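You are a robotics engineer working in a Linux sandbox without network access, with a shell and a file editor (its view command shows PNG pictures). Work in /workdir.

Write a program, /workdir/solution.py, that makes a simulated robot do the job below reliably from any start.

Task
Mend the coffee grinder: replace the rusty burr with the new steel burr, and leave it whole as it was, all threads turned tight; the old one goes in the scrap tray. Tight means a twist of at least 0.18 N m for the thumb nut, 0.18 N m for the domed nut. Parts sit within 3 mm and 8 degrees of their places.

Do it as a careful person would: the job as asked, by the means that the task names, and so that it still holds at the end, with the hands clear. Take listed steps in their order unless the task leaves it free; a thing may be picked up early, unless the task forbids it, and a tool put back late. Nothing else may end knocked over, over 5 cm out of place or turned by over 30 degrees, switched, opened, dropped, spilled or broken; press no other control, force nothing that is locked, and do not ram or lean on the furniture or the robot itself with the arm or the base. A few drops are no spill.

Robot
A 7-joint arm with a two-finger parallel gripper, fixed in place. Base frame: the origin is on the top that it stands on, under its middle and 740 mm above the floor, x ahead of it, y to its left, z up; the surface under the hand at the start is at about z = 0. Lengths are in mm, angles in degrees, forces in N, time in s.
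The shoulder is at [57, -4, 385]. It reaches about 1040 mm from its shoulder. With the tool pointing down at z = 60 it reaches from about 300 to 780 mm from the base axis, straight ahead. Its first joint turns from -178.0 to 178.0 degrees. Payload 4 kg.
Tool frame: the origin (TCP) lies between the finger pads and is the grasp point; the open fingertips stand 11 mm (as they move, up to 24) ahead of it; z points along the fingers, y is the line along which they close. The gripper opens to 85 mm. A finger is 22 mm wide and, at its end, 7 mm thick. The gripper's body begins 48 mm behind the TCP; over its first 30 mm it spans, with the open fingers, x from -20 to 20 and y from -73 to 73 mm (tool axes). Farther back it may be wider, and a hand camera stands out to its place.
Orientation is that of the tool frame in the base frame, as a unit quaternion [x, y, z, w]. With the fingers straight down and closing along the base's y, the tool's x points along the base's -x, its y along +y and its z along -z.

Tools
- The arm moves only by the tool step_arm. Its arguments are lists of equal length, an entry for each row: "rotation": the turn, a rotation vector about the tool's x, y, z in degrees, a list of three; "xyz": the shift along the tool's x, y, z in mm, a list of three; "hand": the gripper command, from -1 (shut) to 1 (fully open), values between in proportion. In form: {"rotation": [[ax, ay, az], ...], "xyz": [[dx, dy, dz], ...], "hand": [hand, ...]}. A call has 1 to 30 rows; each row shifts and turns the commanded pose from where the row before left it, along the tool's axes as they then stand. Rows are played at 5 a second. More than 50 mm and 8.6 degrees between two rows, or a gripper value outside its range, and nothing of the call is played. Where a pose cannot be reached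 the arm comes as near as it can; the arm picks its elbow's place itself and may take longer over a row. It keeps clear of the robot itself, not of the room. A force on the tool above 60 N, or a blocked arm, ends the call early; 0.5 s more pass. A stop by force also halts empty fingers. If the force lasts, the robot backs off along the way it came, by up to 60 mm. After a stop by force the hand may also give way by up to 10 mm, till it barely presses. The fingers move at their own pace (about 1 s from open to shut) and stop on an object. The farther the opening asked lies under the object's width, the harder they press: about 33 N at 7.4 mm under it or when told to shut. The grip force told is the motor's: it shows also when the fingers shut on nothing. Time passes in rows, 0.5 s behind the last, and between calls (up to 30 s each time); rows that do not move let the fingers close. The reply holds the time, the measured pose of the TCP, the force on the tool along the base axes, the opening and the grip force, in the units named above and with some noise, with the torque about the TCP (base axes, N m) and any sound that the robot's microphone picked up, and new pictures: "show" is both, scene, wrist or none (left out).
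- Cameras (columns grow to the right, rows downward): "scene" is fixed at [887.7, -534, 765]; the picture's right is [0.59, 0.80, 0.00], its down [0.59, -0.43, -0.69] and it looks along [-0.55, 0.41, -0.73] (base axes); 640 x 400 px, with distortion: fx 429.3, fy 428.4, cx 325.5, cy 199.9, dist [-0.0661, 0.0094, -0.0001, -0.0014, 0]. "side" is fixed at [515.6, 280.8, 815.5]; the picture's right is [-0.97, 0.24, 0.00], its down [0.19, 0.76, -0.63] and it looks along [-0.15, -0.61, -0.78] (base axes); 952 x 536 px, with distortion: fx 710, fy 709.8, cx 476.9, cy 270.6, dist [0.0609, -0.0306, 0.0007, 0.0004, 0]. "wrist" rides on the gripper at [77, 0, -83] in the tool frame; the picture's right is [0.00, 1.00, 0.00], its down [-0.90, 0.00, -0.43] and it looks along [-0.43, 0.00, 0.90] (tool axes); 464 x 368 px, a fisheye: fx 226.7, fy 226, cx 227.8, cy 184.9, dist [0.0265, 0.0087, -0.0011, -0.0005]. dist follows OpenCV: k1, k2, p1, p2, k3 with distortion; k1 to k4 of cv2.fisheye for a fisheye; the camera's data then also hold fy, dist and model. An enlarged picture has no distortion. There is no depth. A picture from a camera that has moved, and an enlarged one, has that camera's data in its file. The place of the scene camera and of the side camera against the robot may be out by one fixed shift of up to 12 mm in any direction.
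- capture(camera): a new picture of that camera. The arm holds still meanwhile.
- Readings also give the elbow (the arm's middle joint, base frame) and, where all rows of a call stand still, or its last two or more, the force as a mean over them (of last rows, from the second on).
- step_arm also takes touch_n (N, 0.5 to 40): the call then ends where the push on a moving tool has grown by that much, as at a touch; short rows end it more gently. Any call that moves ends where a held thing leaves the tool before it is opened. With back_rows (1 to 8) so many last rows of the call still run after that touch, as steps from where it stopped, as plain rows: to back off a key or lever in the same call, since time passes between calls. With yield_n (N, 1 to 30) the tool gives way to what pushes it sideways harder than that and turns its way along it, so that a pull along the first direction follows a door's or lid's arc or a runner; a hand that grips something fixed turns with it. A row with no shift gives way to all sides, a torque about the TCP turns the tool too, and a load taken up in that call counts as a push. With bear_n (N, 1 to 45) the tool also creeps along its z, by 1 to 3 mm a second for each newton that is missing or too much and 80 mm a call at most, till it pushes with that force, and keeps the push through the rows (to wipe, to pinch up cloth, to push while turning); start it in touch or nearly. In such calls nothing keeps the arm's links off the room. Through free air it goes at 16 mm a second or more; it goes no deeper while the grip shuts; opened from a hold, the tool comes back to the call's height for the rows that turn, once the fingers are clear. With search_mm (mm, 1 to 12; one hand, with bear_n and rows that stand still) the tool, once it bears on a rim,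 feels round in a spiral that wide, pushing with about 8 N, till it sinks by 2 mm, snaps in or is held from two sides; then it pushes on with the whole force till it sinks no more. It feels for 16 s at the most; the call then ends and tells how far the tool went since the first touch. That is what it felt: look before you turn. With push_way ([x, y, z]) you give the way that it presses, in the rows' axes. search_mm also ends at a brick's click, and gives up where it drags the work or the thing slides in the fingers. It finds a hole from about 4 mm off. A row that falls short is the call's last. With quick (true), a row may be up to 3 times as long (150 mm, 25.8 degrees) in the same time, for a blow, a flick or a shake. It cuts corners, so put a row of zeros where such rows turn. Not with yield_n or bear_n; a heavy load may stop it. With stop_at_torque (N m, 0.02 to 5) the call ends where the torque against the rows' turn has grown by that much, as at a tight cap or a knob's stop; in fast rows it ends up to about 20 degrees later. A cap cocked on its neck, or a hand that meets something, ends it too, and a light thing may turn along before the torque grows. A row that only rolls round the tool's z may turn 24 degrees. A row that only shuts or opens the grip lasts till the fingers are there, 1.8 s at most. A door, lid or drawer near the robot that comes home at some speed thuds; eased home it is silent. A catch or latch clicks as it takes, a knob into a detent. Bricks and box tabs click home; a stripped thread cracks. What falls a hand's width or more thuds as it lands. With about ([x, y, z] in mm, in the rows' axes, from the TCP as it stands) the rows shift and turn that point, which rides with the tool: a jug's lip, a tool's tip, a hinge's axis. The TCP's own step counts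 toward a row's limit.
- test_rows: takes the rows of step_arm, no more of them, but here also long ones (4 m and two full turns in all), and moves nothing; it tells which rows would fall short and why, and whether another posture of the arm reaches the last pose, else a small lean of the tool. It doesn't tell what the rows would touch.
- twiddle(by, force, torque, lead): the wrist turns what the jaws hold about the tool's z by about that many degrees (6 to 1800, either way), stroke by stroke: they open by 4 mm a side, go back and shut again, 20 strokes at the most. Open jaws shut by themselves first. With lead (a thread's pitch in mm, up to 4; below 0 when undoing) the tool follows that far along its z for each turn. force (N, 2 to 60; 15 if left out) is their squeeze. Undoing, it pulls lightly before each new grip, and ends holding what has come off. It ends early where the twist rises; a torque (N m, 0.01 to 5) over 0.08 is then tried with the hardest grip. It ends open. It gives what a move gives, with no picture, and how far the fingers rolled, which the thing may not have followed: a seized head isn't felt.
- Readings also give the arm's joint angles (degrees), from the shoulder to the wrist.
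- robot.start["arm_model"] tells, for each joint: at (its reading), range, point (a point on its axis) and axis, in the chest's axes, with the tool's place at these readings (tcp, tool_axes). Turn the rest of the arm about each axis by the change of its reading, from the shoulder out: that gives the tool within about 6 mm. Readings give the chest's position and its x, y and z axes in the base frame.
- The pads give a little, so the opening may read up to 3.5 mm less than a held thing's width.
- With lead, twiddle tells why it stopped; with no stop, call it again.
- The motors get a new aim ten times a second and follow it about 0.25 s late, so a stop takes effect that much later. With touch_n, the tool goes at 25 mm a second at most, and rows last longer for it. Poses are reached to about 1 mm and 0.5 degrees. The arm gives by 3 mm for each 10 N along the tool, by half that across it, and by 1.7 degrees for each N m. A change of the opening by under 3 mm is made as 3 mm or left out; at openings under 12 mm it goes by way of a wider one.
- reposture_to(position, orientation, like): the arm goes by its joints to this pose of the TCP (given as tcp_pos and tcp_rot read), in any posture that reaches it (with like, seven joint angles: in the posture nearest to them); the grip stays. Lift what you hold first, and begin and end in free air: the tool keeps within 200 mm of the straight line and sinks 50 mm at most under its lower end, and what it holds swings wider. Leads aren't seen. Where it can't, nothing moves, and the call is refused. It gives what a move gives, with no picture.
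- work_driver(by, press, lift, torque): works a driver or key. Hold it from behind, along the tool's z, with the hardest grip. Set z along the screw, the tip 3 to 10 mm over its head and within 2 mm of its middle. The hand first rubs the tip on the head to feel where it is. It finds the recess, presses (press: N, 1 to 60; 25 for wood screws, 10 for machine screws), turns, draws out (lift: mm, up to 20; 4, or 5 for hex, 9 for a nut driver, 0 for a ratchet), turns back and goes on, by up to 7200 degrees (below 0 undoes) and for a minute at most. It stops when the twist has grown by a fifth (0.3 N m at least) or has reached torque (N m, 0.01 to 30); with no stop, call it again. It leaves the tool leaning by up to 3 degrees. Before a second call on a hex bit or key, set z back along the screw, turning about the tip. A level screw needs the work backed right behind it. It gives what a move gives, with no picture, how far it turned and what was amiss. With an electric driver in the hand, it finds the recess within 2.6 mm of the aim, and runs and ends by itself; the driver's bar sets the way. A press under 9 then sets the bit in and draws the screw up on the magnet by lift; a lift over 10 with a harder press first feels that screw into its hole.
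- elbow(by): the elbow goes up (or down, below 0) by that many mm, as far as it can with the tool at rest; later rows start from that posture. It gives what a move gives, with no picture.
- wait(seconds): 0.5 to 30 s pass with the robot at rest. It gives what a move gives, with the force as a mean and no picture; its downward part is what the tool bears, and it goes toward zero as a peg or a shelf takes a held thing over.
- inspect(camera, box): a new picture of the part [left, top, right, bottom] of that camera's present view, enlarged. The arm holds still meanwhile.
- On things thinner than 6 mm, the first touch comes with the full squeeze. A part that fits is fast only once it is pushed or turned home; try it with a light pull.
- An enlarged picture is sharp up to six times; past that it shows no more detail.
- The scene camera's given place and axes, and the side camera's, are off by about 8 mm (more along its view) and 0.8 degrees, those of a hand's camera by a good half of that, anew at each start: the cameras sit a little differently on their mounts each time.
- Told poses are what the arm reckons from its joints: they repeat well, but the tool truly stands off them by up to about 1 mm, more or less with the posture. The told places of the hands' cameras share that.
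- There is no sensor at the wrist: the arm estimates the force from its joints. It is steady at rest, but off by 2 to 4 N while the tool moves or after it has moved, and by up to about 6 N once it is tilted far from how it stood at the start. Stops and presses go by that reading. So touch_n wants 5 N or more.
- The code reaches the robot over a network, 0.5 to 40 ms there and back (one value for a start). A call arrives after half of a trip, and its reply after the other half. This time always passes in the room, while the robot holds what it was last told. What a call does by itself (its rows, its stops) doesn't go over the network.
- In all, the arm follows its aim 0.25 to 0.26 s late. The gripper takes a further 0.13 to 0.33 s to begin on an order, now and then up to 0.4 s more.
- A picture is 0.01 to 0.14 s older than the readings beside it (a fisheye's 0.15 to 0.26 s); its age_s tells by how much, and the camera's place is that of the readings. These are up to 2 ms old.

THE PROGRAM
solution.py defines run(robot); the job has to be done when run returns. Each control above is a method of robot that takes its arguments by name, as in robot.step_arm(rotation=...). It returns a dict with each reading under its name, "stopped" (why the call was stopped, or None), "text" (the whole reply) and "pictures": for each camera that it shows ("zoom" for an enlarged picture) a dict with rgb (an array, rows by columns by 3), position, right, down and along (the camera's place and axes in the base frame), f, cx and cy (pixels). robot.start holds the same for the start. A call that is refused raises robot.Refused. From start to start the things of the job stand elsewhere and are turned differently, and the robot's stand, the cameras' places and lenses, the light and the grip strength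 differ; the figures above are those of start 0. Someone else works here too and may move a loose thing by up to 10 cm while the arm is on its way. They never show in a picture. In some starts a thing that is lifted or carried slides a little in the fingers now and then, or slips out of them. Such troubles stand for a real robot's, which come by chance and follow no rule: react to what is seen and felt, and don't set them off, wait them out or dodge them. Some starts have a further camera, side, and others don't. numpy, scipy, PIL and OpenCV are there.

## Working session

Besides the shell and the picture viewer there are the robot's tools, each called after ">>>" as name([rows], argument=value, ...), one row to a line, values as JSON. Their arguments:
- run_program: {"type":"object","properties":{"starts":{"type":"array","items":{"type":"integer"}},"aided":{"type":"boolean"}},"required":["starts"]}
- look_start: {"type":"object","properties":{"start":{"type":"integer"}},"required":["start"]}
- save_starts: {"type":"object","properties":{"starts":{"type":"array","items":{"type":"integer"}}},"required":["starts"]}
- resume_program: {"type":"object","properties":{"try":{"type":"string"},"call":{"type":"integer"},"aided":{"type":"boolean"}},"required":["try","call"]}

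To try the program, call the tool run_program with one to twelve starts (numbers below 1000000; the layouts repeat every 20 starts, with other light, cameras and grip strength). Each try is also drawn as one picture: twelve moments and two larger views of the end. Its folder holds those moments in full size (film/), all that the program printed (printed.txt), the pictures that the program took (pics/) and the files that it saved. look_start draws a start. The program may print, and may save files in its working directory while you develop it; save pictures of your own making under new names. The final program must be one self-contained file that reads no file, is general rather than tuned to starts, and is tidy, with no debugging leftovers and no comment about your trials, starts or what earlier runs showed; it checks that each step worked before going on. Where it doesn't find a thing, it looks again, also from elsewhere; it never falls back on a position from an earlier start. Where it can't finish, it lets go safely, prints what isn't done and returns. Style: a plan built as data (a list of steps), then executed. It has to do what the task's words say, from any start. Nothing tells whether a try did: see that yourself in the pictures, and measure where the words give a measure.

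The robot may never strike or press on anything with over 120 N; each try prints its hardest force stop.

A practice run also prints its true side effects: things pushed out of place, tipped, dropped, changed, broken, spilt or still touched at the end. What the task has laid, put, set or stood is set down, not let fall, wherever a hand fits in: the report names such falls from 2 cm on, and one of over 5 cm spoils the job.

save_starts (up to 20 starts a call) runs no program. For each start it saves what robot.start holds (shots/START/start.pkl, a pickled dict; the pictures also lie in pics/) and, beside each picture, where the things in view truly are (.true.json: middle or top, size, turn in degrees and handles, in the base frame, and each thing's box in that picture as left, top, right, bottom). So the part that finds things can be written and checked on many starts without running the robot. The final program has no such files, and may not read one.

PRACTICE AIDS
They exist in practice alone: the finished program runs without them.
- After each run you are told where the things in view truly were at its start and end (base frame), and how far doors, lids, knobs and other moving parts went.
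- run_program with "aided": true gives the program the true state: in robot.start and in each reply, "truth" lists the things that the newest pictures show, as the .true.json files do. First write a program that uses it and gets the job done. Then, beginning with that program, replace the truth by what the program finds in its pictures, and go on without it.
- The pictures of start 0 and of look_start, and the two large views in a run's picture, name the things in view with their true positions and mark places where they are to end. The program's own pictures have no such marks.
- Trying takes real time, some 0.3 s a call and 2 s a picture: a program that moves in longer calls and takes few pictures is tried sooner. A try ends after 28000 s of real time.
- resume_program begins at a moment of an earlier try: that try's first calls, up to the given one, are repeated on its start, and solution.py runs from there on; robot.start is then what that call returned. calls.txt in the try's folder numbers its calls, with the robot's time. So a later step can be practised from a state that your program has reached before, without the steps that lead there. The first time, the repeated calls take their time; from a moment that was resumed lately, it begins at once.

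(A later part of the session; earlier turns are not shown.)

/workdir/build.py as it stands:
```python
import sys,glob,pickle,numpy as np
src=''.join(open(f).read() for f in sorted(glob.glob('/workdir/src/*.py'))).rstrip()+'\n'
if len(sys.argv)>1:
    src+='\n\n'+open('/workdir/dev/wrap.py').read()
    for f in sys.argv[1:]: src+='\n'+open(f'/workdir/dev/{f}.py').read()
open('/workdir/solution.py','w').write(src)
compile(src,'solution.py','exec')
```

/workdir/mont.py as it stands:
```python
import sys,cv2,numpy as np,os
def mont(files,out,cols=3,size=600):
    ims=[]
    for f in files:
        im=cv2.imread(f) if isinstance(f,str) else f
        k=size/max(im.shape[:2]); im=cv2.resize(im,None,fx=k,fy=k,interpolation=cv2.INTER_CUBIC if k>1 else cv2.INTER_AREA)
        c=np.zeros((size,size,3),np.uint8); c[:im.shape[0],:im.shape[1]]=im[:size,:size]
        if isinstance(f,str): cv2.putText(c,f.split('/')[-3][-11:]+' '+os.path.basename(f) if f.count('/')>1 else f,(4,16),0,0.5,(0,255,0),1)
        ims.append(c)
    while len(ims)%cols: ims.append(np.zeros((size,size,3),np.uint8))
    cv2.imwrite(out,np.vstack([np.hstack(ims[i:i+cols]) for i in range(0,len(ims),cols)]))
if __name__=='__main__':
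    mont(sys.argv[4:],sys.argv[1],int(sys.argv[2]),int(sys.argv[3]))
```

```bash
cd /workdir && cat src/c_shapes.py src/d_arm.py src/e_things.py
```

```text
# ---------------------------------------------------------------- shapes of the parts
# A shape takes the eye's place in the part's frame and lists the edges that show from there.
# A part's frame has its origin in the middle of the underside and z along its hole.

STUD_X = 62.0


def facing(eye, points, normal):
    return np.sum(unit(eye - points) * normal, axis=-1)


def ring(eye, radius, z, tone, x=0.0, when=lambda top, side: top > 0.1):
    """A level circle; when(top, side) picks its points by how a top face and a side face there face the eye."""
    a = np.linspace(0, 2 * np.pi, int(np.clip(5 * radius, 24, 120)), endpoint=False)
    out = np.column_stack([np.cos(a), np.sin(a), 0 * a])
    points = radius * out + [x, 0, z]
    keep = when(facing(eye, points, UP), facing(eye, points, out))
    return points[keep], np.cross(UP, out)[keep], out[keep], tone


def line(start, end, outward, tone, gap=2.0):
    start, end = np.asarray(start, float), np.asarray(end, float)
    count = max(int(np.linalg.norm(end - start) / gap), 2)
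    points = start + (np.arange(count)[:, None] + 0.5) / count * (end - start)
    return points, np.tile(unit(end - start), (count, 1)), np.tile(np.asarray(outward, float), (count, 1)), tone


def flanks(eye, radius, low, high, tone):
    """The two side edges of an upright cylinder."""
    distance = np.hypot(*eye[:2])
    if distance < 1.2 * radius:
        return []
    ways = [heading(bearing(eye) + side * np.degrees(np.arccos(radius / distance))) for side in (-1, 1)]
    return [line(radius * way + low * UP, radius * way + high * UP, way, tone, 1.5) for way in ways]


def drum(eye, radius, low, high, tone):
    """The silhouette of an upright cylinder."""
    return [ring(eye, radius, high, tone, when=lambda top, side: top * side < 0),
            ring(eye, radius, low, tone, when=lambda top, side: top * side > 0),
            *flanks(eye, radius, low, high, tone)]


def ball(eye, centre, radius, tone):
    way = unit(eye - centre)
    dip = radius / np.linalg.norm(eye - centre)
    first = unit(np.cross(way, [0.6, 0.8, 0.0]))
    a = np.linspace(0, 2 * np.pi, 48, endpoint=False)[:, None]
    out = first * np.cos(a) + np.cross(way, first) * np.sin(a)
    return centre + radius * (dip * way + np.sqrt(1 - dip ** 2) * out), np.cross(way, out), out, tone


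def oblong(low, high, z, tone, gap=2.0):
    """The four edges of a level rectangle: two along x, then two along y."""
    (x0, y0), (x1, y1) = low, high
    return [line((x0, y0, z), (x1, y0, z), (0, -1, 0), tone, gap), line((x0, y1, z), (x1, y1, z), (0, 1, 0), tone, gap),
            line((x0, y0, z), (x0, y1, z), (-1, 0, 0), tone, gap), line((x1, y0, z), (x1, y1, z), (1, 0, 0), tone, gap)]


def block(eye, low, high, tone, gap=2.0):
    """The level edges in the silhouette of a box."""
    pieces = []
    for z, up in ((high[2], UP), (low[2], -UP)):
        for edge in oblong(low[:2], high[:2], z, tone, gap):
            if facing(eye, edge[0][0], up) * facing(eye, edge[0][0], edge[2][0]) < 0:
                pieces.append(edge)
    return pieces


def open_pads_shape(eye):
    """The finger pads in the tool frame, with the gripper fully open."""
    pieces = []
    for k in (-1, 1):
        pieces += [line((-11, k * 42.75, -24), (-11, k * 42.75, 3), (0, -k, 0), "dark", 0.7),
                   line((11, k * 49.25, -25), (11, k * 49.25, 4), (0, k, 0), "any", 0.7),
                   line((11, k * 44.1, -25), (11, k * 44.1, 4), (0, -k, 0), "light", 0.7),
                   line((-5, k * 42.5, 10.3), (5, k * 42.5, 10.3), UP, "dark", 0.5),
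                   line((11, k * 44.5, -26.7), (11, k * 49, -26.7), -UP, "light", 0.2),
                   line((9, k * 43.3, 9.95), (9, k * 48.5, 9.95), UP, "dark", 0.2)]
    return pieces


def grinder_shape(eye):
    return [*oblong((-75, -64), (75, 64), 66.5, "any", 4.0), ring(eye, 52.5, 97, "blue"), ring(eye, 48.8, 97, "dark")]


def thumb_nut_shape(eye):
    return [*drum(eye, 13.2, 5.4, 15, "gold"), ring(eye, 3.2, 15, "any"),
            ring(eye, 13.2, 15, "light", when=lambda top, side: (top > 0.1) & (side > 0))]


def domed_nut_shape(eye):
    return drum(eye, 13.2, 5.2, 15, "dark")


def burr_shape(eye, tone="light"):
    return [ring(eye, 11.05, 42, tone), ring(eye, 6.1, 42, "dark"),
            ring(eye, 11.05, 23, "any", when=lambda top, side: side > 0.1),
            ring(eye, 19.6, 0.3, "any", when=lambda top, side: side > -0.1)]


def rusty_burr_shape(eye):
    return burr_shape(eye, "any")


def bridge_shape(eye):
    return [*block(eye, (-76, -11, 0), (76, 11, 12), "dark", 2.5), ring(eye, 6.5, 12, "any"),
            ring(eye, 3.75, 12, "any", -STUD_X), ring(eye, 3.75, 12, "any", STUD_X)]


def crank_arm_shape(eye):
    return [*oblong((14, -6.85), (56, 6.85), 24.7, "any")[:2], ball(eye, np.array([72.0, 0, 42]), 12, "any")]


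def crank_shape(eye):
    return [*crank_arm_shape(eye), *oblong((-11, -11), (11, 11), 25, "any", 1.2)[:3],
            *oblong((-4.7, -4.7), (4.7, 4.7), 25, "dark", 1.2)]


def tray_shape(eye):
    return oblong((-45, -45), (45, 45), 23, "red", 3.0)[:2] + oblong((-55, -35), (55, 35), 23, "red", 3.0)[2:]


# ---------------------------------------------------------------- the arm

class Trouble(Exception):
    """Something did not go as it should; the step may be tried again."""


def fingertip(opening):
    """How far the fingertips stand ahead of the TCP."""
    return float(np.interp(opening, (26, 40, 60, 85), (23.7, 22.0, 18.6, 10.5)))


def gripper_boxes(opening):
    """The fingers and the palm, in the tool frame."""
    tip, half = fingertip(opening), opening / 2
    finger = [((-12, half - 0.5, tip - 38), (12, half + 8, tip + 0.3)),
              ((-14, half + 1, tip - 85), (14, half + 16, tip - 12)),
              ((-20, half + 3, -90), (20, half + 32, tip - 42)),
              ((-20, half + 3, -90), (20, 73, tip - 60))]
    mirrored = [((low[0], -high[1], low[2]), (high[0], -low[1], high[2])) for low, high in finger]
    return np.array(finger + mirrored + [((-20, -45, -90), (20, 45, -48)), ((-45, -45, -200), (45, 45, -76))], float)


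def hand_points(opening):
    """Points through all of the hand, camera included, in the tool frame."""
    return np.vstack([box_points(box, 14) for box in (*gripper_boxes(opening), ((40, -25, -110), (110, 25, -61)))])


class Arm:
    """Moves the tool by poses in the base frame. The twist is the camera's bearing against the arm's own."""

    WRIST = 310.0
    NEAREST, FARTHEST = 255.0, 708.0

    def __init__(self, robot, after_call):
        self.robot, self.reading, self.hand = robot, robot.start, 1.0
        self.after_call = after_call
        self.aim, self.at_rest = self.pose, False
        self.shoulder = np.add(robot.start["chest position"], [*robot.start["arm_model"]["point"][0][:2], 0.0])

    @property
    def pose(self):
        return frame(self.reading["tcp_pos"], Rot.from_quat(self.reading["tcp_rot"]).as_rotvec(degrees=True))

    @property
    def opening(self):
        return self.reading["opening"]

    @property
    def twist(self):
        last_joint = self.reading["joint angles"][6]
        return last_joint + wrap(self.twist_at(self.aim) - last_joint)

    def azimuth(self, pose):
        return bearing(pose[:3, 3] - self.shoulder)

    def twist_at(self, tool):
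        return wrap(head_of(tool) - self.azimuth(tool))

    def reaches(self, tool, margin=0.0):
        span = np.linalg.norm(backed(tool, self.WRIST)[:3, 3] - self.shoulder)
        return self.NEAREST + margin < span < self.FARTHEST - margin

    def within_reach(self, tool):
        """The pose, leaned in or out as little as it takes to reach it."""
        axis = np.cross(heading(self.azimuth(tool)), UP)
        for lean in sorted(range(-30, 31, 2), key=abs):
            if self.reaches(turned(tool, lean * axis)):
                return turned(tool, lean * axis)
        raise Trouble("a place is out of the arm's reach")

    def call(self, name, **arguments):
        """Runs a control of the robot; gives why it stopped early, or None.

        The joints stick and slip about their aim, so the aim is drawn only half way toward each reading.
        """
        self.reading, self.at_rest = getattr(self.robot, name)(**arguments), name == "wait"
        miss = inv(self.aim) @ self.pose
        trust = 1.0 if self.reading["stopped"] or np.linalg.norm(miss[:3, 3]) > 2.5 else 0.0 if self.at_rest else 0.5
        self.aim = self.aim @ frame(trust * miss[:3, 3], trust * turn_of(miss))
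        self.after_call()
        if "out of reach" in self.reading["text"]:
            raise Trouble("the arm fell short of a pose")
        return self.reading["stopped"]

    def rows(self, steps, **options):
        """Plays steps, each a pose in the frame of the one before."""
        for first in range(0, len(steps), 30):
            batch = steps[first:first + 30]
            self.aim = reduce(np.matmul, batch, self.aim)
            stopped = self.call("step_arm", rotation=[turn_of(step).tolist() for step in batch],
                                xyz=[step[:3, 3].tolist() for step in batch], hand=[self.hand] * len(batch), **options)
            if stopped:
                return stopped
        return None

    def move(self, target, twist=None, step=45.0, **options):
        """Goes to a pose along an arc about the shoulder, by the shortest roll unless a twist is given."""
        twist = self.twist + wrap(self.twist_at(target) - self.twist) if twist is None else twist
        start, end = (np.array([self.azimuth(pose), np.hypot(*(pose[:2, 3] - self.shoulder[:2])), pose[2, 3],
                                roll, *lean_of(pose)]) for pose, roll in ((self.aim, self.twist), (target, twist)))
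        change = end - start
        change[0] = wrap(change[0])
        length = np.linalg.norm([np.radians(change[0]) * max(start[1], end[1]), *change[1:3]])
        turn = np.hypot(change[0] + change[3], np.linalg.norm(change[4:]))
        poses = []
        for share in np.linspace(0, 1, int(max(length / step, turn / 8.0)) + 2):
            azimuth, radius, z, roll, *lean = start + share * change
            poses.append(pointing(self.shoulder * [1, 1, 0] + radius * heading(azimuth) + z * UP, azimuth + roll, lean))
        return self.rows([inv(a) @ b for a, b in zip(poses, poses[1:])], **options)

    def go(self, target, twist=None, step=45.0):
        """A move through free air."""
        stopped = self.move(target, twist, step)
        if stopped:
            raise Trouble(stopped)

    def settle(self, target, tolerance=0.35):
        for _ in range(5):
            if apart(self.pose, target) < tolerance and abs(self.pose[2, 3] - target[2, 3]) < 1.0:
                return
            self.go(target)

    def rest(self):
        """Lets the arm come to a stand, as a picture is a little older than its readings."""
        if not self.at_rest:
            self.call("wait", seconds=0.5)

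    def grip(self, opening):
        self.hand = float(np.clip(opening / 42.5 - 1, -1, 1))
        self.rows([np.eye(4)] * 2)

    def roll(self, degrees, rise=0.0, step=23.9, **options):
        """Rolls about the fingers, anticlockwise as seen from above, while rising."""
        count = int(np.ceil(abs(degrees) / step))
        return self.rows([frame((0, 0, -rise / count), (0, 0, -degrees / count))] * count, **options)


# ---------------------------------------------------------------- the things of the job

FELT_Z = 9.0


@dataclass(eq=False)
class Thing:
    name: str
    shape: Callable
    boxes: list                 # what it fills, in its own frame
    is_round: bool = False
    rest_pitch: float = 0.0     # how far it tips when it lies on the board
    pose: np.ndarray = None     # in the base frame, once it has been seen

    def solids(self):
        return [] if self.pose is None else [(self.pose, np.array(box, float)) for box in self.boxes]

    def corners(self, pose=None):
        return apply(self.pose if pose is None else pose, np.vstack([box_points(box) for box in self.boxes]))


@dataclass(eq=False)
class Part(Thing):
    seat: np.ndarray = None     # its place in the grinder's frame
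    entry: float = 161.0        # height of the tip that it goes over, in the grinder's frame
    grip_z: float = 26.0        # the TCP stands this far over its underside
    width: float = 22.0         # between the pads
    turns: float = 0.0          # of its thread
    mounted: bool = True
    raised: float = 0.0         # how far it stands over its seat while it is mounted
    hold: np.ndarray = None     # its pose in the tool frame while it is held


def upright_box(radius, low, high, x=0.0):
    return (x - radius, -radius, low), (x + radius, radius, high)


def make_things():
    nut = dict(is_round=True, width=25.5, grip_z=26.2)
    burr = dict(boxes=[upright_box(19.6, 0, 23), upright_box(11, 23, 42)], is_round=True,
                seat=frame((0, 0, 69)), grip_z=50.0)
    things = [
        Thing("grinder", grinder_shape, [((-75, -67, FELT_Z), (75, 67, 68)), upright_box(53, 68, 97),
                                         upright_box(5, 97, 161), upright_box(8, 68, 137, -STUD_X),
                                         upright_box(8, 68, 137, STUD_X)]),
        Thing("scrap tray", tray_shape, [((-55, -45, 0), (55, 45, 24))]),
        Part("domed nut", domed_nut_shape, [upright_box(13.2, 0, 20)], seat=frame((0, 0, 150)), turns=6.5, **nut),
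        Part("crank", crank_shape, [upright_box(11, 0, 25), ((11, -7, 19), (80, 7, 25)), upright_box(12, 25, 54, 72)],
             seat=frame((0, 0, 125), -90 * UP), grip_z=27.0, rest_pitch=16.0),
        *(Part(name, thumb_nut_shape, [upright_box(13.2, 0, 15)], seat=frame((x, 0, 125)), entry=137.0, turns=7.0, **nut)
          for name, x in (("first thumb nut", STUD_X), ("second thumb nut", -STUD_X))),
        Part("bridge", bridge_shape, [((-76, -11, 0), (76, 11, 12))], seat=frame((0, 0, 113)), grip_z=25.7),
        Part("rusty burr", rusty_burr_shape, **burr),
        Part("new burr", burr_shape, mounted=False, **burr)]
    return {thing.name: thing for thing in things}
```

```bash
cd /workdir && cat src/f_sight.py
```

```text
# ---------------------------------------------------------------- seeing

GOOD_FIT = 0.5


def level_grid(centre, half, step):
    line = np.arange(-half, half + 0.1, step)
    return np.stack(np.meshgrid(line, line, [0.0]), axis=-1)[:, :, 0] + centre


def peaks(score, grid, count, least, spacing):
    """The places of the highest scores on a grid, the highest first."""
    spots = []
    while len(spots) < count and score.max() > least:
        spots.append(grid[np.unravel_index(score.argmax(), score.shape)] * [1, 1, 0])
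        score = score * (np.linalg.norm((grid - spots[-1])[..., :2], axis=-1) > spacing)
    return spots


def blue_spots(views):
    """Places that look like the grinder's blue bowl."""
    grid = level_grid(85 * UP, 900, 6)
    blue = sum(ramp(tones(view.sample(view.project(grid)))["blue"], 0.1, 0.28) * view.shows(grid) for view in views)
    return peaks(cv2.GaussianBlur(blue, (0, 0), 5) - cv2.GaussianBlur(blue, (0, 0), 12), grid, 3, 0.01, 120)


def odd_spots(view, centre):
    """Places round a centre where something small and unknown stands out from the ground."""
    grid = level_grid(centre * [1, 1, 0] + 24 * UP, 300, 2)
    image = view.sample(view.project(grid))
    ground = cv2.medianBlur(image.astype(np.uint8), 35)
    odd = ramp(np.linalg.norm(image - ground, axis=-1) / (ground.mean(axis=-1) + 40.0), 0.15, 0.5)
    free = cv2.erode((view.shows(grid) & (gap_to(grid, view.blocks) > 0)).astype(np.uint8), np.ones((5, 5)))
    odd = (odd * free).astype(np.float32)
    score = cv2.GaussianBlur(odd, (0, 0), 4) - 1.5 * cv2.GaussianBlur(odd, (0, 0), 18)
    return peaks(score * np.exp(-np.sum((grid - centre)[..., :2] ** 2, axis=-1) / 300 ** 2), grid, 5, 0.03, 30)


class Sight:
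    """Finds the things with the hand's camera and keeps their poses up to date."""

    def __init__(self, arm, things):
        self.arm, self.things, self.grinder = arm, things, things["grinder"]
        self.parts = [thing for thing in things.values() if isinstance(thing, Part)]
        self.lens = View(arm.robot.start["pictures"]["wrist"])
        self.on_tool = inv(arm.pose) @ self.lens.told
        self.mount = np.eye(4)

    def shoot(self, points=None):
        """A picture, enlarged about these points if there are any."""
        self.arm.rest()
        if points is None:
            return View(self.arm.robot.capture(camera="wrist")["pictures"]["wrist"], self.mount)
        self.lens.pose = self.arm.pose @ self.on_tool @ self.mount
        size = np.array(self.lens.rgb.shape[1::-1])
        pixels = np.clip(self.lens.project(points), 0, size)
        half = int(np.clip(np.ptp(pixels, axis=0).max() / 2 + 8, 39, 125))
        centre = np.clip((pixels.min(axis=0) + pixels.max(axis=0)) // 2, half, size - half).astype(int)
        box = [*(centre - half).tolist(), *(centre + half).tolist()]
        return View(self.arm.robot.inspect(camera="wrist", box=box)["pictures"]["zoom"], self.mount)

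    def follow(self):
        """Carries the parts along with the grinder or the hand."""
        for part in self.parts:
            if part.hold is not None:
                part.pose = self.arm.pose @ part.hold
            elif part.mounted and self.grinder.pose is not None:
                part.pose = self.grinder.pose @ part.seat @ frame(part.raised * UP)

    def solids(self, *but):
        self.follow()
        return [solid for thing in self.things.values() if thing not in but for solid in thing.solids()]

    def masked(self, view, *but):
        """The view, told what else stands in its way."""
        view.blocks = self.solids(*but) + [(self.arm.pose, box) for box in gripper_boxes(self.arm.opening)]
        return view

    def calibrate(self, with_grinder=False):
        """Finds how the camera really sits, from the open finger pads and, once it is known, the grinder."""
        self.arm.rest()
        tool, first = self.arm.pose, self.mount
        pads = self.shoot(apply(tool, box_points(((-11, -55, -30), (11, 55, 14)))))
        views = [self.masked(self.shoot(self.grinder.corners()), self.grinder)] if with_grinder else []

        def grinder_at(x):
            return self.grinder.pose @ frame(x[6:9], x[9] * UP)

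        def scene(x):
            for view in [pads, *views]:
                view.pose = view.told @ first @ frame(x[:3], x[3:6])
            return [(pads, open_pads_shape, tool)] + [(view, grinder_shape, grinder_at(x)) for view in views]

        spread, reach = ([1.5] * 3 + [0.6] * 3 + [2, 2, 2, 1], 12) if with_grinder else ([5] * 3 + [0.6] * 3, 44)
        x, share = fit(scene, spread, reach, rounds=9)
        if share < 0.65:
            return False
        self.mount = first @ frame(x[:3], x[3:6])
        if with_grinder:
            self.grinder.pose = grinder_at(x)
        return True

    def see_grinder(self, view=None, reach=7):
        view = self.masked(view or self.shoot(self.grinder.corners()), self.grinder)
        pose, share = refine([view], grinder_shape, self.grinder.pose, (3, 3, 0.5, 0, 0, 2), reach)
        if share > GOOD_FIT:
            self.grinder.pose = pose
            self.follow()
        return share > GOOD_FIT

    def see(self, thing, earlier=None, reach=8):
        """Measures a loose thing near where it should be; `earlier` gathers the views of one approach."""
        views = [] if earlier is None else earlier
        views.append(self.masked(self.shoot(thing.corners()), thing))
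        tilt = 2.0 * (tilt_of(thing.pose) > 1)
        spread = (3, 3, 1.0, tilt, tilt, 0 if thing.is_round else 3)
        pose, share = refine(views[-1:], thing.shape, thing.pose, spread, reach)
        if share > GOOD_FIT:
            both, joint_share = refine(views, thing.shape, pose, spread, 2)
            thing.pose = both if joint_share > 0.8 * share else pose
        return share > GOOD_FIT

    def see_held(self, part):
        """Measures how the part sits in the fingers now."""
        view = self.masked(self.shoot(part.corners(self.arm.pose @ part.hold)), part)
        spread = (0.1, 0.2, 4, 0, 0, 0) if part.turns else (1.0, 0.2, 4, 0, 2, 0 if part.is_round else 0.3)
        pose, share = refine([view], part.shape, part.pose, spread, 9)
        if share > 0.35:
            part.hold = inv(self.arm.pose) @ pose
        return share > 0.35

    def resting(self, thing, yaw=0.0):
        """How a thing stands on the board, as a pose over the origin."""
        lift = self.grinder.pose[2, 3] + FELT_Z + 11 * np.sin(np.radians(thing.rest_pitch))
        return frame(lift * UP, yaw * UP) @ frame(turn=(0, thing.rest_pitch, 0))

    def scan(self, thing, centre):
        """Looks for a loose thing all round a place, from where the hand is."""
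        view = self.shoot()
        if thing.is_round:
            guesses = [shifted(self.resting(thing), spot) for spot in odd_spots(self.masked(view, thing), centre)]
        else:
            cells = level_grid(centre * [1, 1, 0], 240, 80).reshape(-1, 3)
            rests = [self.resting(thing, yaw) for yaw in range(0, 360 if thing.rest_pitch else 180, 6)]
            found = search(view, thing.shape, [shifted(rest, cell) for cell in cells for rest in rests], 40, 4)
            self.masked(view, thing)
            guesses = []
            for _, pose in found[:200]:
                if view.shows(thing.corners(pose)).mean() > 0.7 and all(apart(pose, p) > 12 for p in guesses):
                    guesses.append(pose)
        best = (GOOD_FIT + 0.1, None)
        for guess in guesses[:5]:
            best = max(best, self.examine(thing, guess), key=lambda item: item[0])
            if best[0] > 0.8:
                break
        if best[1] is not None:
            thing.pose = best[1]
        return best[1] is not None

    def examine(self, thing, guess):
        """The share and pose of the best fit near a guess; it leans only where that fits clearly better."""
        view = self.shoot(np.vstack([thing.corners(shifted(guess, 20 * heading(way))) for way in (0, 90, 180, 270)]))
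        starts = [guess]
        if thing.is_round:
            leans = [frame(turn=25 * heading(way)) for way in range(0, 360, 30)]
            found = search(view, thing.shape, [guess @ frame((0, 0, -5)) @ lean for lean in leans], 36, 1.5)
            starts = [pose for _, pose in search(view, thing.shape, starts, 30, 1.0) + found[:3]]
        self.masked(view, thing)
        yaw, fits = 0 if thing.is_round else 4, [(0.0, guess)]
        for start in starts:
            for tilt in (0, 6):
                pose, share = refine([view], thing.shape, start, (3, 3, 4, tilt, tilt, yaw), 4 if thing.is_round else 8)
                if Outline(thing.shape, view, pose).in_sight > 0.6 and gap_to(pose[:3, 3] + 8 * UP, view.blocks) > -9:
                    fits.append((share - 0.08 * (tilt_of(pose) > 0.1), pose))
        return max(fits, key=lambda item: item[0])

    def scan_grinder(self, centre):
        """Looks for the grinder round a place; of its two like-looking turns it keeps the one nearer the last."""
        view, last = self.shoot(), self.grinder.pose
        turns = [frame(centre, yaw * UP) for yaw in range(0, 180, 5)]
        for _, pose in search(view, grinder_shape, turns, 120, 4)[:3]:
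            if last is not None and pose[:3, 0] @ last[:3, 0] < 0:
                pose = turned(pose, 180 * UP)
            self.grinder.pose = pose
            if self.see_grinder(reach=10) and self.see_grinder():
                return True
        self.grinder.pose = last
        return False

    def see_mounted(self, part, view=None, reach=5):
        """How a part stands against its seat, as a pose in the seat's frame; None if it doesn't show there."""
        seat = self.grinder.pose @ part.seat
        view = self.masked(view or self.shoot(part.corners(seat)), part)
        spread = (0.1, 0.1, 4, 0, 0, 0) if part.is_round else (0.7, 0.7, 2, 0, 0, 4)
        pose, share = refine([view], part.shape, seat @ frame(part.raised * UP), spread, reach)
        return (inv(seat) @ pose, share) if share > 0.4 else (None, share)

    def felt_test(self):
        """Takes a picture; gives a test of which points of the board show in it, and which look like bare felt."""
        view = self.masked(self.shoot())
        blurred = cv2.GaussianBlur(view.rgb, (0, 0), 1.2)
        around = apply(self.grinder.pose, [r * heading(a) + FELT_Z * UP for r in (115, 135) for a in range(0, 360, 5)])
        felt = np.median(view.sample(view.project(around), blurred), axis=0)

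        def test(points):
            colour = view.sample(view.project(points), blurred)
            hue = np.linalg.norm(unit(colour) - unit(felt), axis=-1)
            light = colour.sum(axis=-1) / felt.sum()
            return view.shows(points), (hue < 0.06) & (light > 0.55) & (light < 1.5)
        return test
```

```bash
cd /workdir && cat src/g_hand.py src/h_job.py
```

```text
# ---------------------------------------------------------------- taking, carrying and setting down

READY = 38.0            # the opening with which the fingers go round a part
MOST_TWIST = 165.0
HAND = hand_points(READY + 4)


class Handler:
    """Takes, carries and sets down the parts, with a look before each contact."""

    def __init__(self, robot):
        self.arm = Arm(robot, self.check_hold)
        self.things = make_things()
        self.sight = Sight(self.arm, self.things)
        self.grinder, self.tray = self.things["grinder"], self.things["scrap tray"]

    @property
    def held(self):
        return next((part for part in self.sight.parts if part.hold is not None), None)

    def check_hold(self):
        part = self.held
        if part and self.arm.opening < part.width - 6:
            part.pose, part.hold = frame((self.arm.pose @ part.hold)[:3, 3] * [1, 1, 0] + FELT_Z * UP), None
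            raise Trouble(f"the {part.name} slipped out of the fingers")

    def clear_height(self, tool):
        """The TCP height at which the hand and its load pass over everything."""
        hanging = apply(tool, HAND) if self.held is None else np.vstack(
            [apply(tool, HAND), self.held.corners(tool @ self.held.hold)])
        tops = [apply(pose, box_points(box))[:, 2].max() for pose, box in self.sight.solids(self.held)]
        return max([170.0, *tops]) + 12 + tool[2, 3] - hanging[:, 2].min()

    def over(self, tool, height=0.0):
        return shifted(tool, (max(self.clear_height(tool), height, tool[2, 3]) - tool[2, 3]) * UP)

    def rise(self):
        if self.arm.pose[2, 3] < self.clear_height(self.arm.pose) - 3:
            self.arm.go(self.arm.within_reach(self.over(self.arm.aim)), step=25)

    def travel(self, tool, height=0.0):
        """Goes up, and across to high above this pose."""
        self.rise()
        target = self.arm.within_reach(self.over(tool, height))
        self.arm.go(target, self.arm.twist_at(target))
        if abs(self.arm.reading["joint angles"][2]) > 60:
            self.arm.call("elbow", by=200)

    def look_down_on(self, place, height=290.0):
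        """Brings the camera over a place, with the tool on the robot's side of it where there is room."""
        pose = frame(place * [1, 1, 0])
        head = self.arm.azimuth(pose)
        self.travel(pointing(pose[:3, 3] - 40 * heading(head), head), height)

    def find(self, thing):
        """Looks for a thing where it was last seen, then from several places over the board."""
        last = (self.grinder if thing.pose is None else thing).pose[:3, 3].copy()
        ways = [self.arm.azimuth(self.grinder.pose) + turn for turn in (180, 90, -90, 0)]
        for place in [last] + [self.grinder.pose[:3, 3] + 150 * heading(way) for way in ways]:
            self.look_down_on(place)
            if thing is self.grinder:
                if self.sight.scan_grinder(place * [1, 1, 0] + last[2] * UP):
                    return
            elif self.sight.scan(thing, place):
                return
        raise Trouble(f"the {thing.name} is nowhere to be seen")

    def room(self, tool, *but):
        """How far the hand in this pose keeps from all other things, and its body from the board."""
        points = apply(tool, HAND)
        return min(gap_to(points, self.sight.solids(*but)).min(), points[HAND[:, 2] < -20, 2].min() - FELT_Z)

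    def grip_pose(self, part, spin=0.0, pitch=0.0):
        """The tool round a part: spun about the part's hole and pitched about the middle of the pads."""
        pivot = part.grip_z - 16 + 11 * np.sin(np.radians(abs(pitch)))
        return backed(part.pose @ frame(pivot * UP, spin * UP) @ frame(turn=(0, pitch, 0)) @ frame(turn=(180, 0, 0)), 16)

    def choose_grip(self, part):
        """The spin and pitch with which the hand best reaches a part and gets by its neighbours."""
        options = []
        for spin in range(0, 360, 15 if part.is_round else 180):
            for pitch in sorted(range(-28, 29, 4), key=abs):
                tool = self.grip_pose(part, spin, pitch)
                if self.arm.reaches(tool) and self.arm.reaches(backed(tool, 45)):
                    twists = [self.arm.twist_at(tool)]
                    cost = 2.0 * abs(pitch) + abs(twists[0]) / 20 + 5.0 * (part.rest_pitch > 0 and spin > 0) * 4
                    if not part.is_round:
                        twists.append(self.arm.twist_at(self.grinder.pose @ part.seat @ inv(part.pose) @ tool))
                    room = 20.0 if part.mounted else self.room(tool, part)
                    if room > 1 and np.abs(twists).max() < MOST_TWIST:
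                        options.append((cost + 2.0 * max(18 - room, 0), spin, pitch))
                        break
        if not options:
            raise Trouble(f"the hand can't get at the {part.name}")
        return min(options)[1:]

    def close_on(self, part, spin=0.0):
        """Shuts the fingers on a part; they centre it and square it to the pads."""
        self.arm.grip(0)
        if abs(self.arm.opening - part.width + 0.7) > 3.5:
            self.arm.grip(READY)
            raise Trouble(f"the fingers did not close on the {part.name}")
        hold = inv(self.arm.pose) @ part.pose @ frame(turn=spin * UP * part.is_round)
        across = frame(turn=(180, 0, 0)) @ frame(turn=180 * UP * (hold[0, 0] < 0))
        pitch = np.degrees(np.arctan2(-hold[0, 2], -hold[2, 2]))
        part.hold, part.mounted = frame(hold[:3, 3] * [1, 0, 1], (0, pitch, 0)) @ across, False

    def reach_down(self, tool):
        """The last stretch round a part, ready to stop at a touch."""
        if self.arm.move(tool, step=5, touch_n=9):
            self.arm.go(backed(self.arm.aim, 30))
            raise Trouble("the fingers met something on their way down")

    def pick(self, part):
        """Takes a part that lies loose."""
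        for _ in range(6):
            if part.pose is None:
                self.find(part)
            grip, planned, views = self.choose_grip(part), part.pose, []
            self.travel(backed(self.grip_pose(part, *grip), 45))
            self.arm.grip(READY)
            if not self.sight.see(part, views):
                self.find(part)
                continue
            if apart(part.pose, planned) > 12:
                continue
            self.arm.go(backed(self.grip_pose(part, *grip), 45))
            if not self.sight.see(part, views, reach=4):
                continue
            self.arm.go(backed(self.grip_pose(part, *grip), part.boxes[0][1][2] + 8))
            self.reach_down(self.grip_pose(part, *grip))
            if self.sight.see(part, views, reach=4):
                self.arm.settle(self.grip_pose(part, *grip))
                self.close_on(part, grip[0])
                self.arm.go(shifted(self.arm.aim, 20 * UP), step=10)
                return
            self.arm.go(backed(self.arm.aim, 45))
        raise Trouble(f"the {part.name} could not be taken")

    def parking_poses(self, part, test):
        """Poses on bare felt for the held part that leave room for the hand, the best first."""
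        others = self.sight.solids(part)
        spots = level_grid(self.grinder.pose[:3, 3] * [1, 1, 0], 255, 15).reshape(-1, 3)
        options = []
        for yaw in range(0, 360, 20):
            rest = self.sight.resting(part, yaw)
            outline = self.footprint(part, rest)
            shown, bare = test(outline + spots[:, None])
            gaps = gap_to(outline + spots[:, None] + 12 * UP, others).min(axis=1)
            for spot, gap in zip(spots[(shown & bare).all(axis=1)], gaps[(shown & bare).all(axis=1)]):
                tool = shifted(rest, spot) @ inv(part.hold)
                twist = abs(self.arm.twist_at(tool))
                if gap > 3 and twist < 140 and self.arm.reaches(tool, 12):
                    cost = apart(tool, self.grinder.pose) + 0.4 * twist + 8 * max(24 - gap, 0)
                    options.append((cost, shifted(rest, spot), tool))
        options.sort(key=lambda option: option[0])
        return (pose for _, pose, tool in options if self.room(tool, part) > 20)

    def footprint(self, part, pose):
        """Points on the board under a part and a margin round it."""
        corners = part.corners(np.eye(4))
        low, high = corners.min(axis=0) * [1, 1, 0] - [12, 12, 0], corners.max(axis=0) * [1, 1, 0] + [12, 12, 0]
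        points = apply(pose, np.unique(box_points((low, high), 11), axis=0))
        return points * [1, 1, 0] + (self.grinder.pose[2, 3] + FELT_Z) * UP

    def park(self, part):
        """Sets the held part down on a free place of the board."""
        self.rise()
        pose = None
        for attempt in range(6):
            test = self.sight.felt_test()
            if pose is not None:
                shown, bare = test(self.footprint(part, pose))
                if np.mean(shown & ~bare) < 0.05:
                    return self.set_down(part, pose)
            pose = next(self.parking_poses(part, test), None)
            if pose is None:
                centre = self.grinder.pose[:3, 3]
                self.travel(pointing(centre, self.arm.azimuth(self.grinder.pose) + 140 - 100 * (attempt % 3)), 280)
            else:
                self.travel(pose @ inv(part.hold))
        raise Trouble(f"there is no free place for the {part.name}")

    def set_down(self, part, pose):
        """Lowers the held part from high over this pose until it stands, and lets go."""
        self.arm.go(self.arm.within_reach(shifted(pose @ inv(part.hold), 45 * UP)))
        self.sight.see_held(part)
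        tool = self.arm.within_reach(pose @ inv(part.hold))
        self.arm.go(shifted(tool, 11 * UP), step=20)
        if not self.arm.move(shifted(tool, -14 * UP), step=1.5, touch_n=6):
            raise Trouble(f"the {part.name} found nothing to stand on")
        self.let_go(part)
        part.pose = shifted(pose, (part.pose - pose)[:3, 3] * [1, 1, 0])
        self.arm.go(backed(self.arm.aim, 45), step=15)
        if not self.sight.see(part):
            self.find(part)

    def let_go(self, part):
        self.sight.follow()
        part.hold = None
        self.arm.grip(READY)


# ---------------------------------------------------------------- the steps

STROKE = 300.0
PITCH = 1.0


class Job(Handler):
    def survey(self):
        """Finds the grinder, how the camera sits, and the loose things."""
        self.arm.grip(85)
        self.sight.calibrate()
        fixed = [View(picture) for picture in self.arm.robot.start["pictures"].values()]
        for spot in self.places_to_look(blue_spots(fixed)):
            self.look_down_on(spot)
            if any(self.sight.scan_grinder(near) for near in blue_spots([self.sight.shoot()])[:1]):
                break
        else:
            raise Trouble("the grinder is nowhere to be seen")
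        for turn in (0, 60, -60):
            self.travel(pointing(self.grinder.pose[:3, 3], self.arm.azimuth(self.grinder.pose) + turn), 220)
            if self.sight.see_grinder() and self.sight.calibrate(with_grinder=True):
                break
        else:
            raise Trouble("the hand's camera could not be calibrated")
        self.note_crank()
        self.find(self.tray)
        self.find(self.things["new burr"])

    def places_to_look(self, likely):
        return likely + [self.arm.shoulder * [1, 1, 0] + 480 * heading(way) for way in (0, -45, 45, -90, 90, -135, 135)]

    def note_crank(self):
        """Notes which way the crank points, so that it goes back as it was."""
        crank = self.things["crank"]
        view = self.sight.shoot(apply(self.grinder.pose, box_points(upright_box(85, 150, 180))))
        seats = [turned(crank.seat, quarter * UP) for quarter in (0, 90, 180, 270)]
        shares = [refine([view], crank_arm_shape, self.grinder.pose @ seat, (1, 1, 1, 0, 0, 4), 6)[1] for seat in seats]
        crank.seat = seats[int(np.argmax(shares))]

    def locate_grinder(self):
        """Measures the grinder from where the hand is; if it has been moved away, finds it and tells so."""
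        if self.sight.see_grinder():
            return True
        self.find(self.grinder)
        return False

    def reach_mounted(self, part, twist=None):
        """Brings the open fingers round a part on the grinder; a nut is met at this twist."""
        for _ in range(4):
            self.sight.follow()
            spin = self.choose_grip(part)[0] if twist is None else self.spin_for(part, twist)
            self.travel(self.grip_pose(part, spin))
            self.arm.grip(READY)
            if not self.locate_grinder():
                continue
            self.arm.go(backed(self.grip_pose(part, spin), 32))
            if self.sight.see_grinder(reach=4):
                self.reach_down(self.grip_pose(part, spin))
                return spin
        raise Trouble(f"the {part.name} could not be reached")

    def spin_for(self, part, twist):
        return self.arm.azimuth(part.pose) + twist - bearing(part.pose[:3, 0])

    def round_nut(self, nut, twist):
        """Opens, rolls back and centres the fingers on a nut; gives how far it stands over its seat."""
        self.arm.grip(READY)
        if abs(twist - self.arm.twist) > 3:
            self.arm.roll(twist - self.arm.twist)
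        if not self.sight.see_grinder(reach=5):
            raise Trouble("the grinder has moved")
        offset, _ = self.sight.see_mounted(nut)
        if offset is None:
            raise Trouble(f"the {nut.name} is not on its thread")
        nut.raised = offset[2, 3]
        self.sight.follow()
        self.arm.settle(self.grip_pose(nut, self.spin_for(nut, twist)), 0.5)

    def unscrew(self, nut):
        """Turns a nut until it is past its thread, and ends gripping it."""
        self.reach_mounted(nut, -STROKE / 2)
        for stroke in range(16):
            self.round_nut(nut, -STROKE / 2)
            self.arm.grip(0)
            if stroke * STROKE / 360 > nut.turns + 0.2 and nut.raised > nut.turns * PITCH - 2:
                return
            self.arm.roll(STROKE, PITCH * STROKE / 360)
        raise Trouble(f"the {nut.name} does not come loose")

    def lift_off(self, part):
        """Takes a part off the grinder."""
        if part.turns:
            self.unscrew(part)
            spin = head_of(self.arm.pose) - bearing(part.pose[:3, 0])
        else:
            spin = self.reach_mounted(part)
            if self.sight.see_grinder(reach=3):
                self.arm.settle(self.grip_pose(part, spin))
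        self.close_on(part, spin)
        free = part.entry - part.seat[2, 3] + 8
        if self.arm.move(shifted(self.arm.aim, free * UP), step=4, touch_n=12):
            raise Trouble(f"the {part.name} sticks")

    def take_off(self, part):
        if part.mounted:
            self.lift_off(part)
        if self.held is part:
            self.park(part)

    def scrap(self, part):
        """Moves a part from the grinder into the scrap tray."""
        if part.mounted:
            self.lift_off(part)
        elif self.held is not part:
            self.pick(part)
        for _ in range(4):
            planned = self.tray.pose
            pose = self.place_in_tray(part)
            self.travel(pose @ inv(part.hold))
            if not self.sight.see(self.tray):
                self.find(self.tray)
            elif apart(self.tray.pose, planned) < 6:
                self.set_down(part, pose)
                break
        if not self.in_tray(part):
            raise Trouble(f"the {part.name} is not in the tray")

    def place_in_tray(self, part):
        options = []
        for x, y, yaw in np.ndindex(3, 3, 18):
            pose = self.tray.pose @ frame((16 * (x - 1), 9 * (y - 1), 4), 20 * yaw * UP)
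            tool = pose @ inv(part.hold)
            lean = angle_between(tool[:3, 2], self.arm.within_reach(tool)[:3, 2])
            cost = (apart(pose, self.tray.pose) / 4 + 2 * lean + abs(self.arm.twist_at(tool)) / 15
                    + 2 * max(20 - self.room(tool, part, self.tray), 0))
            options.append((cost, pose))
        return min(options, key=lambda option: option[0])[1]

    def in_tray(self, part):
        return part.hold is None and np.all(np.abs(apply(inv(self.tray.pose), part.pose[:3, 3])) < (42, 32, 25))

    def tool_over_seat(self, part, above, head):
        """The tool pose that holds the part this far over its seat; a round part is turned to this bearing."""
        pose = self.grinder.pose @ part.seat @ frame(above * UP)
        tool = pose @ inv(part.hold)
        return turned(tool, (head - head_of(tool)) * UP * part.is_round, pose[:3, 3])

    def choose_head(self, part):
        azimuth = self.arm.azimuth(self.grinder.pose @ part.seat)
        for twist in sorted(range(-160, 161, 20), key=abs):
            if all(self.arm.reaches(self.tool_over_seat(part, above, azimuth + twist)) for above in (0, 100)):
                return azimuth + twist
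        return azimuth

    def slide_on(self, part):
        """Lowers the held part over its spindle or stud, and lets go once it is down."""
        entry = part.entry - part.seat[2, 3]
        home = part.turns * PITCH
        for _ in range(8):
            head = self.choose_head(part)
            if apart(self.arm.pose, self.tool_over_seat(part, 0, head)) > 8:
                self.travel(self.tool_over_seat(part, entry + 14, head))
                if not self.locate_grinder():
                    continue
            for above in (14, 7, 3):
                self.arm.go(self.tool_over_seat(part, entry + above, head), step=12)
                if above > 3:
                    self.sight.see_held(part)
                    self.sight.see_grinder(reach=4)
            self.arm.settle(self.tool_over_seat(part, entry + 3, head), 0.3)
            self.arm.move(shifted(self.arm.aim, (home - entry - 7) * UP), step=1.5 if part.turns else 2.5, touch_n=6)
            self.sight.see_held(part)
            self.sight.follow()
            part.raised = (inv(self.grinder.pose @ part.seat) @ part.pose)[2, 3]
            if part.raised < home + 2.2:
                self.let_go(part)
                part.mounted = True
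                return
            self.arm.go(shifted(self.arm.aim, (entry + 14 - part.raised) * UP), step=6)
        raise Trouble(f"the {part.name} does not go on")

    def put_on(self, part):
        if not part.mounted:
            if self.held is not part:
                self.pick(part)
            self.slide_on(part)
        if part.turns:
            self.screw_tight(part)
```

```bash
cd /workdir && cat dev/wrap.py dev/e5.py dev/e5a.py fv.py
```

```text
# ---- development logging (not in the final program)
import pickle, sys, time as _time, traceback
_LOG = open('log.txt', 'w'); _N = [0, 0]; _JOB = [None]
def log(*a):
    _LOG.write(' '.join(str(x) for x in a).replace(', ', ',') + '\n'); _LOG.flush()
def _r(v, n=2): return np.round(np.asarray(v, float), n).tolist()
def _where():
    f = sys._getframe(2); names = []
    while f:
        n = f.f_code.co_name
        if n not in ('call', 'rows', 'move', 'run', '<module>', '_fit', 'refine', '<listcomp>', '<genexpr>', 'inner', 'execute') and f.f_globals is globals(): names.append(n)
        f = f.f_back
    return '<'.join(names[:3])
_KNOWN = ("joints allow a turn about the tool's z of", 'mean force', 'time_s', 'tcp_pos', 'tcp_rot', 'contact_force', 'torque', 'opening', 'gripper_force', 'joint angles', 'elbow', 'chest position', 'chest axes')
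class Spy:
    def __init__(s, robot, start=None):
        s._robot = robot; s.start = start or robot.start; s.Refused = robot.Refused; s.truth = s.start.get('truth')
    def __getattr__(s, name):
        def inner(**kw):
            r = getattr(s._robot, name)(**kw); _N[0] += 1
            if r.get('truth'): s.truth = r['truth']
            if name not in ('inspect', 'capture') and 'tcp_pos' in r:
                T = frame(r['tcp_pos'], Rot.from_quat(r['tcp_rot']).as_rotvec(degrees=True))
                extra = [l[:200] for l in r['text'].split('\n') if l.split(':')[0] not in _KNOWN]
                opts = {k: v for k, v in kw.items() if k not in ('rotation', 'xyz', 'hand')}
                q = r['joint angles']
                log(_N[0], f"t={r['time_s']}", _where(), name if name != 'step_arm' else f"n={len(kw['xyz'])}", opts or '', f"p={r['tcp_pos']} h={head_of(T):.1f} l={_r(lean_of(T)[:2],1)} F={r['contact_force']} T={r['torque'][2]} o={r['opening']} q={q[2]},{q[6]}", extra or '')
            return r
        return inner
_fit0 = fit
def _fit(scene, spread, reach, rounds=7):
    x, share = _fit0(scene, spread, reach, rounds)
    items = scene(x); v = items[-1][0]; _N[1] += 1
    name = items[-1][1].__name__.replace('_shape', '')
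    P = items[-1][2]; extra = ''
    j = _JOB[0]
    if j is not None and 'see_held' in _where(): extra = f"hold={_r((inv(j.arm.pose) @ P)[:3, 3])}"
    log(f"   fit#{_N[1]}", _where(), name, f"v={len(items)} q={share:.2f} x={_r([a for a, b in zip(x, spread) if b > 0.002])} at={_r(P[:3, 3])} yaw={bearing(P[:3,0]):.1f} tilt={tilt_of(P):.1f}", extra)
    im = cv2.resize(v.rgb[..., ::-1].astype(np.uint8), None, fx=1.5, fy=1.5, interpolation=cv2.INTER_CUBIC)
    for vv, shape, pose in items:
        if vv is v:
            o = Outline(shape, v, pose)
            if len(o.points):
                st, pl = o.edges(3)
                for p, g in zip(o.pixels, np.max(st * (np.abs(pl) < 1.3), axis=1) > 0.12):
                    q = ((p + 0.5) * 1.5 - 0.5) * 16
                    cv2.circle(im, (int(q[0]), int(q[1])), 22, (0, 255, 0) if g else (0, 0, 255), -1, cv2.LINE_AA, 4)
    cv2.putText(im, f"{_N[1]} {name} {share:.2f}", (5, 28), 0, 0.9, (255, 0, 255), 2)
    _FITS[_N[1]] = cv2.imencode('.jpg', im, [cv2.IMWRITE_JPEG_QUALITY, 80])[1]
    return x, share
_FITS = {}
fit = _fit
def dump(): pickle.dump(_FITS, open('fits.pkl', 'wb'))
def state(job):
    return dict(mount=job.sight.mount.tolist(), on_tool=job.sight.on_tool.tolist(), hand=job.arm.hand, things={n: {k: (v.tolist() if isinstance(v, np.ndarray) else v) for k, v in vars(t).items() if k not in ('shape', 'boxes', 'name')} for n, t in job.things.items()})
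def run(robot):
    spy=Spy(robot); job=Job(spy); _JOB[0]=job; T=job.things
    try:
        job.survey()
        for n in ('domed nut','crank','first thumb nut','second thumb nut','bridge'):
            log('== off',n); job.take_off(T[n])
        log('== scrap'); job.scrap(T['rusty burr'])
        for n in ('new burr','bridge'):
            log('== on',n); job.put_on(T[n])
        log('== nut'); job.pick(T['first thumb nut']); job.slide_on(T['first thumb nut'])
    except Exception:
        log(traceback.format_exc()); print(traceback.format_exc()[-600:])
    print(_N, job.arm.reading['time_s']); pickle.dump(state(job),open('state.pkl','wb')); dump()
def run(robot):
    spy=Spy(robot); job=Job(spy); _JOB[0]=job; T=job.things
    try:
        job.survey()
        for n in ('scrap tray','new burr','grinder'): print(n,_r(T[n].pose[:3,3],1),round(bearing(T[n].pose[:3,0]),1),round(tilt_of(T[n].pose),1))
        b=T['new burr']
        job.pick(b); job.park(b)
    except Exception:
        log(traceback.format_exc()); print(traceback.format_exc()[-600:])
    print(_N, job.arm.reading['time_s']); pickle.dump(state(job),open('state.pkl','wb')); dump()
import sys,pickle,cv2,numpy as np,glob
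from mont import mont
# fv.py cols size run_start:ids ...
cols,size=int(sys.argv[1]),int(sys.argv[2]); ims=[]
for a in sys.argv[3:]:
    d,ids=a.split(':'); r,s=d.split('_')
    F=pickle.load(open(f'runs/{r}_start{s}/fits.pkl','rb'))
    for i in ids.split(','):
        ims.append(cv2.imdecode(F[int(i)],1))
mont(ims,'v/a.png',cols,size)
```

```bash
cd /workdir && python3 build.py e5
```

```text
(no output)
```

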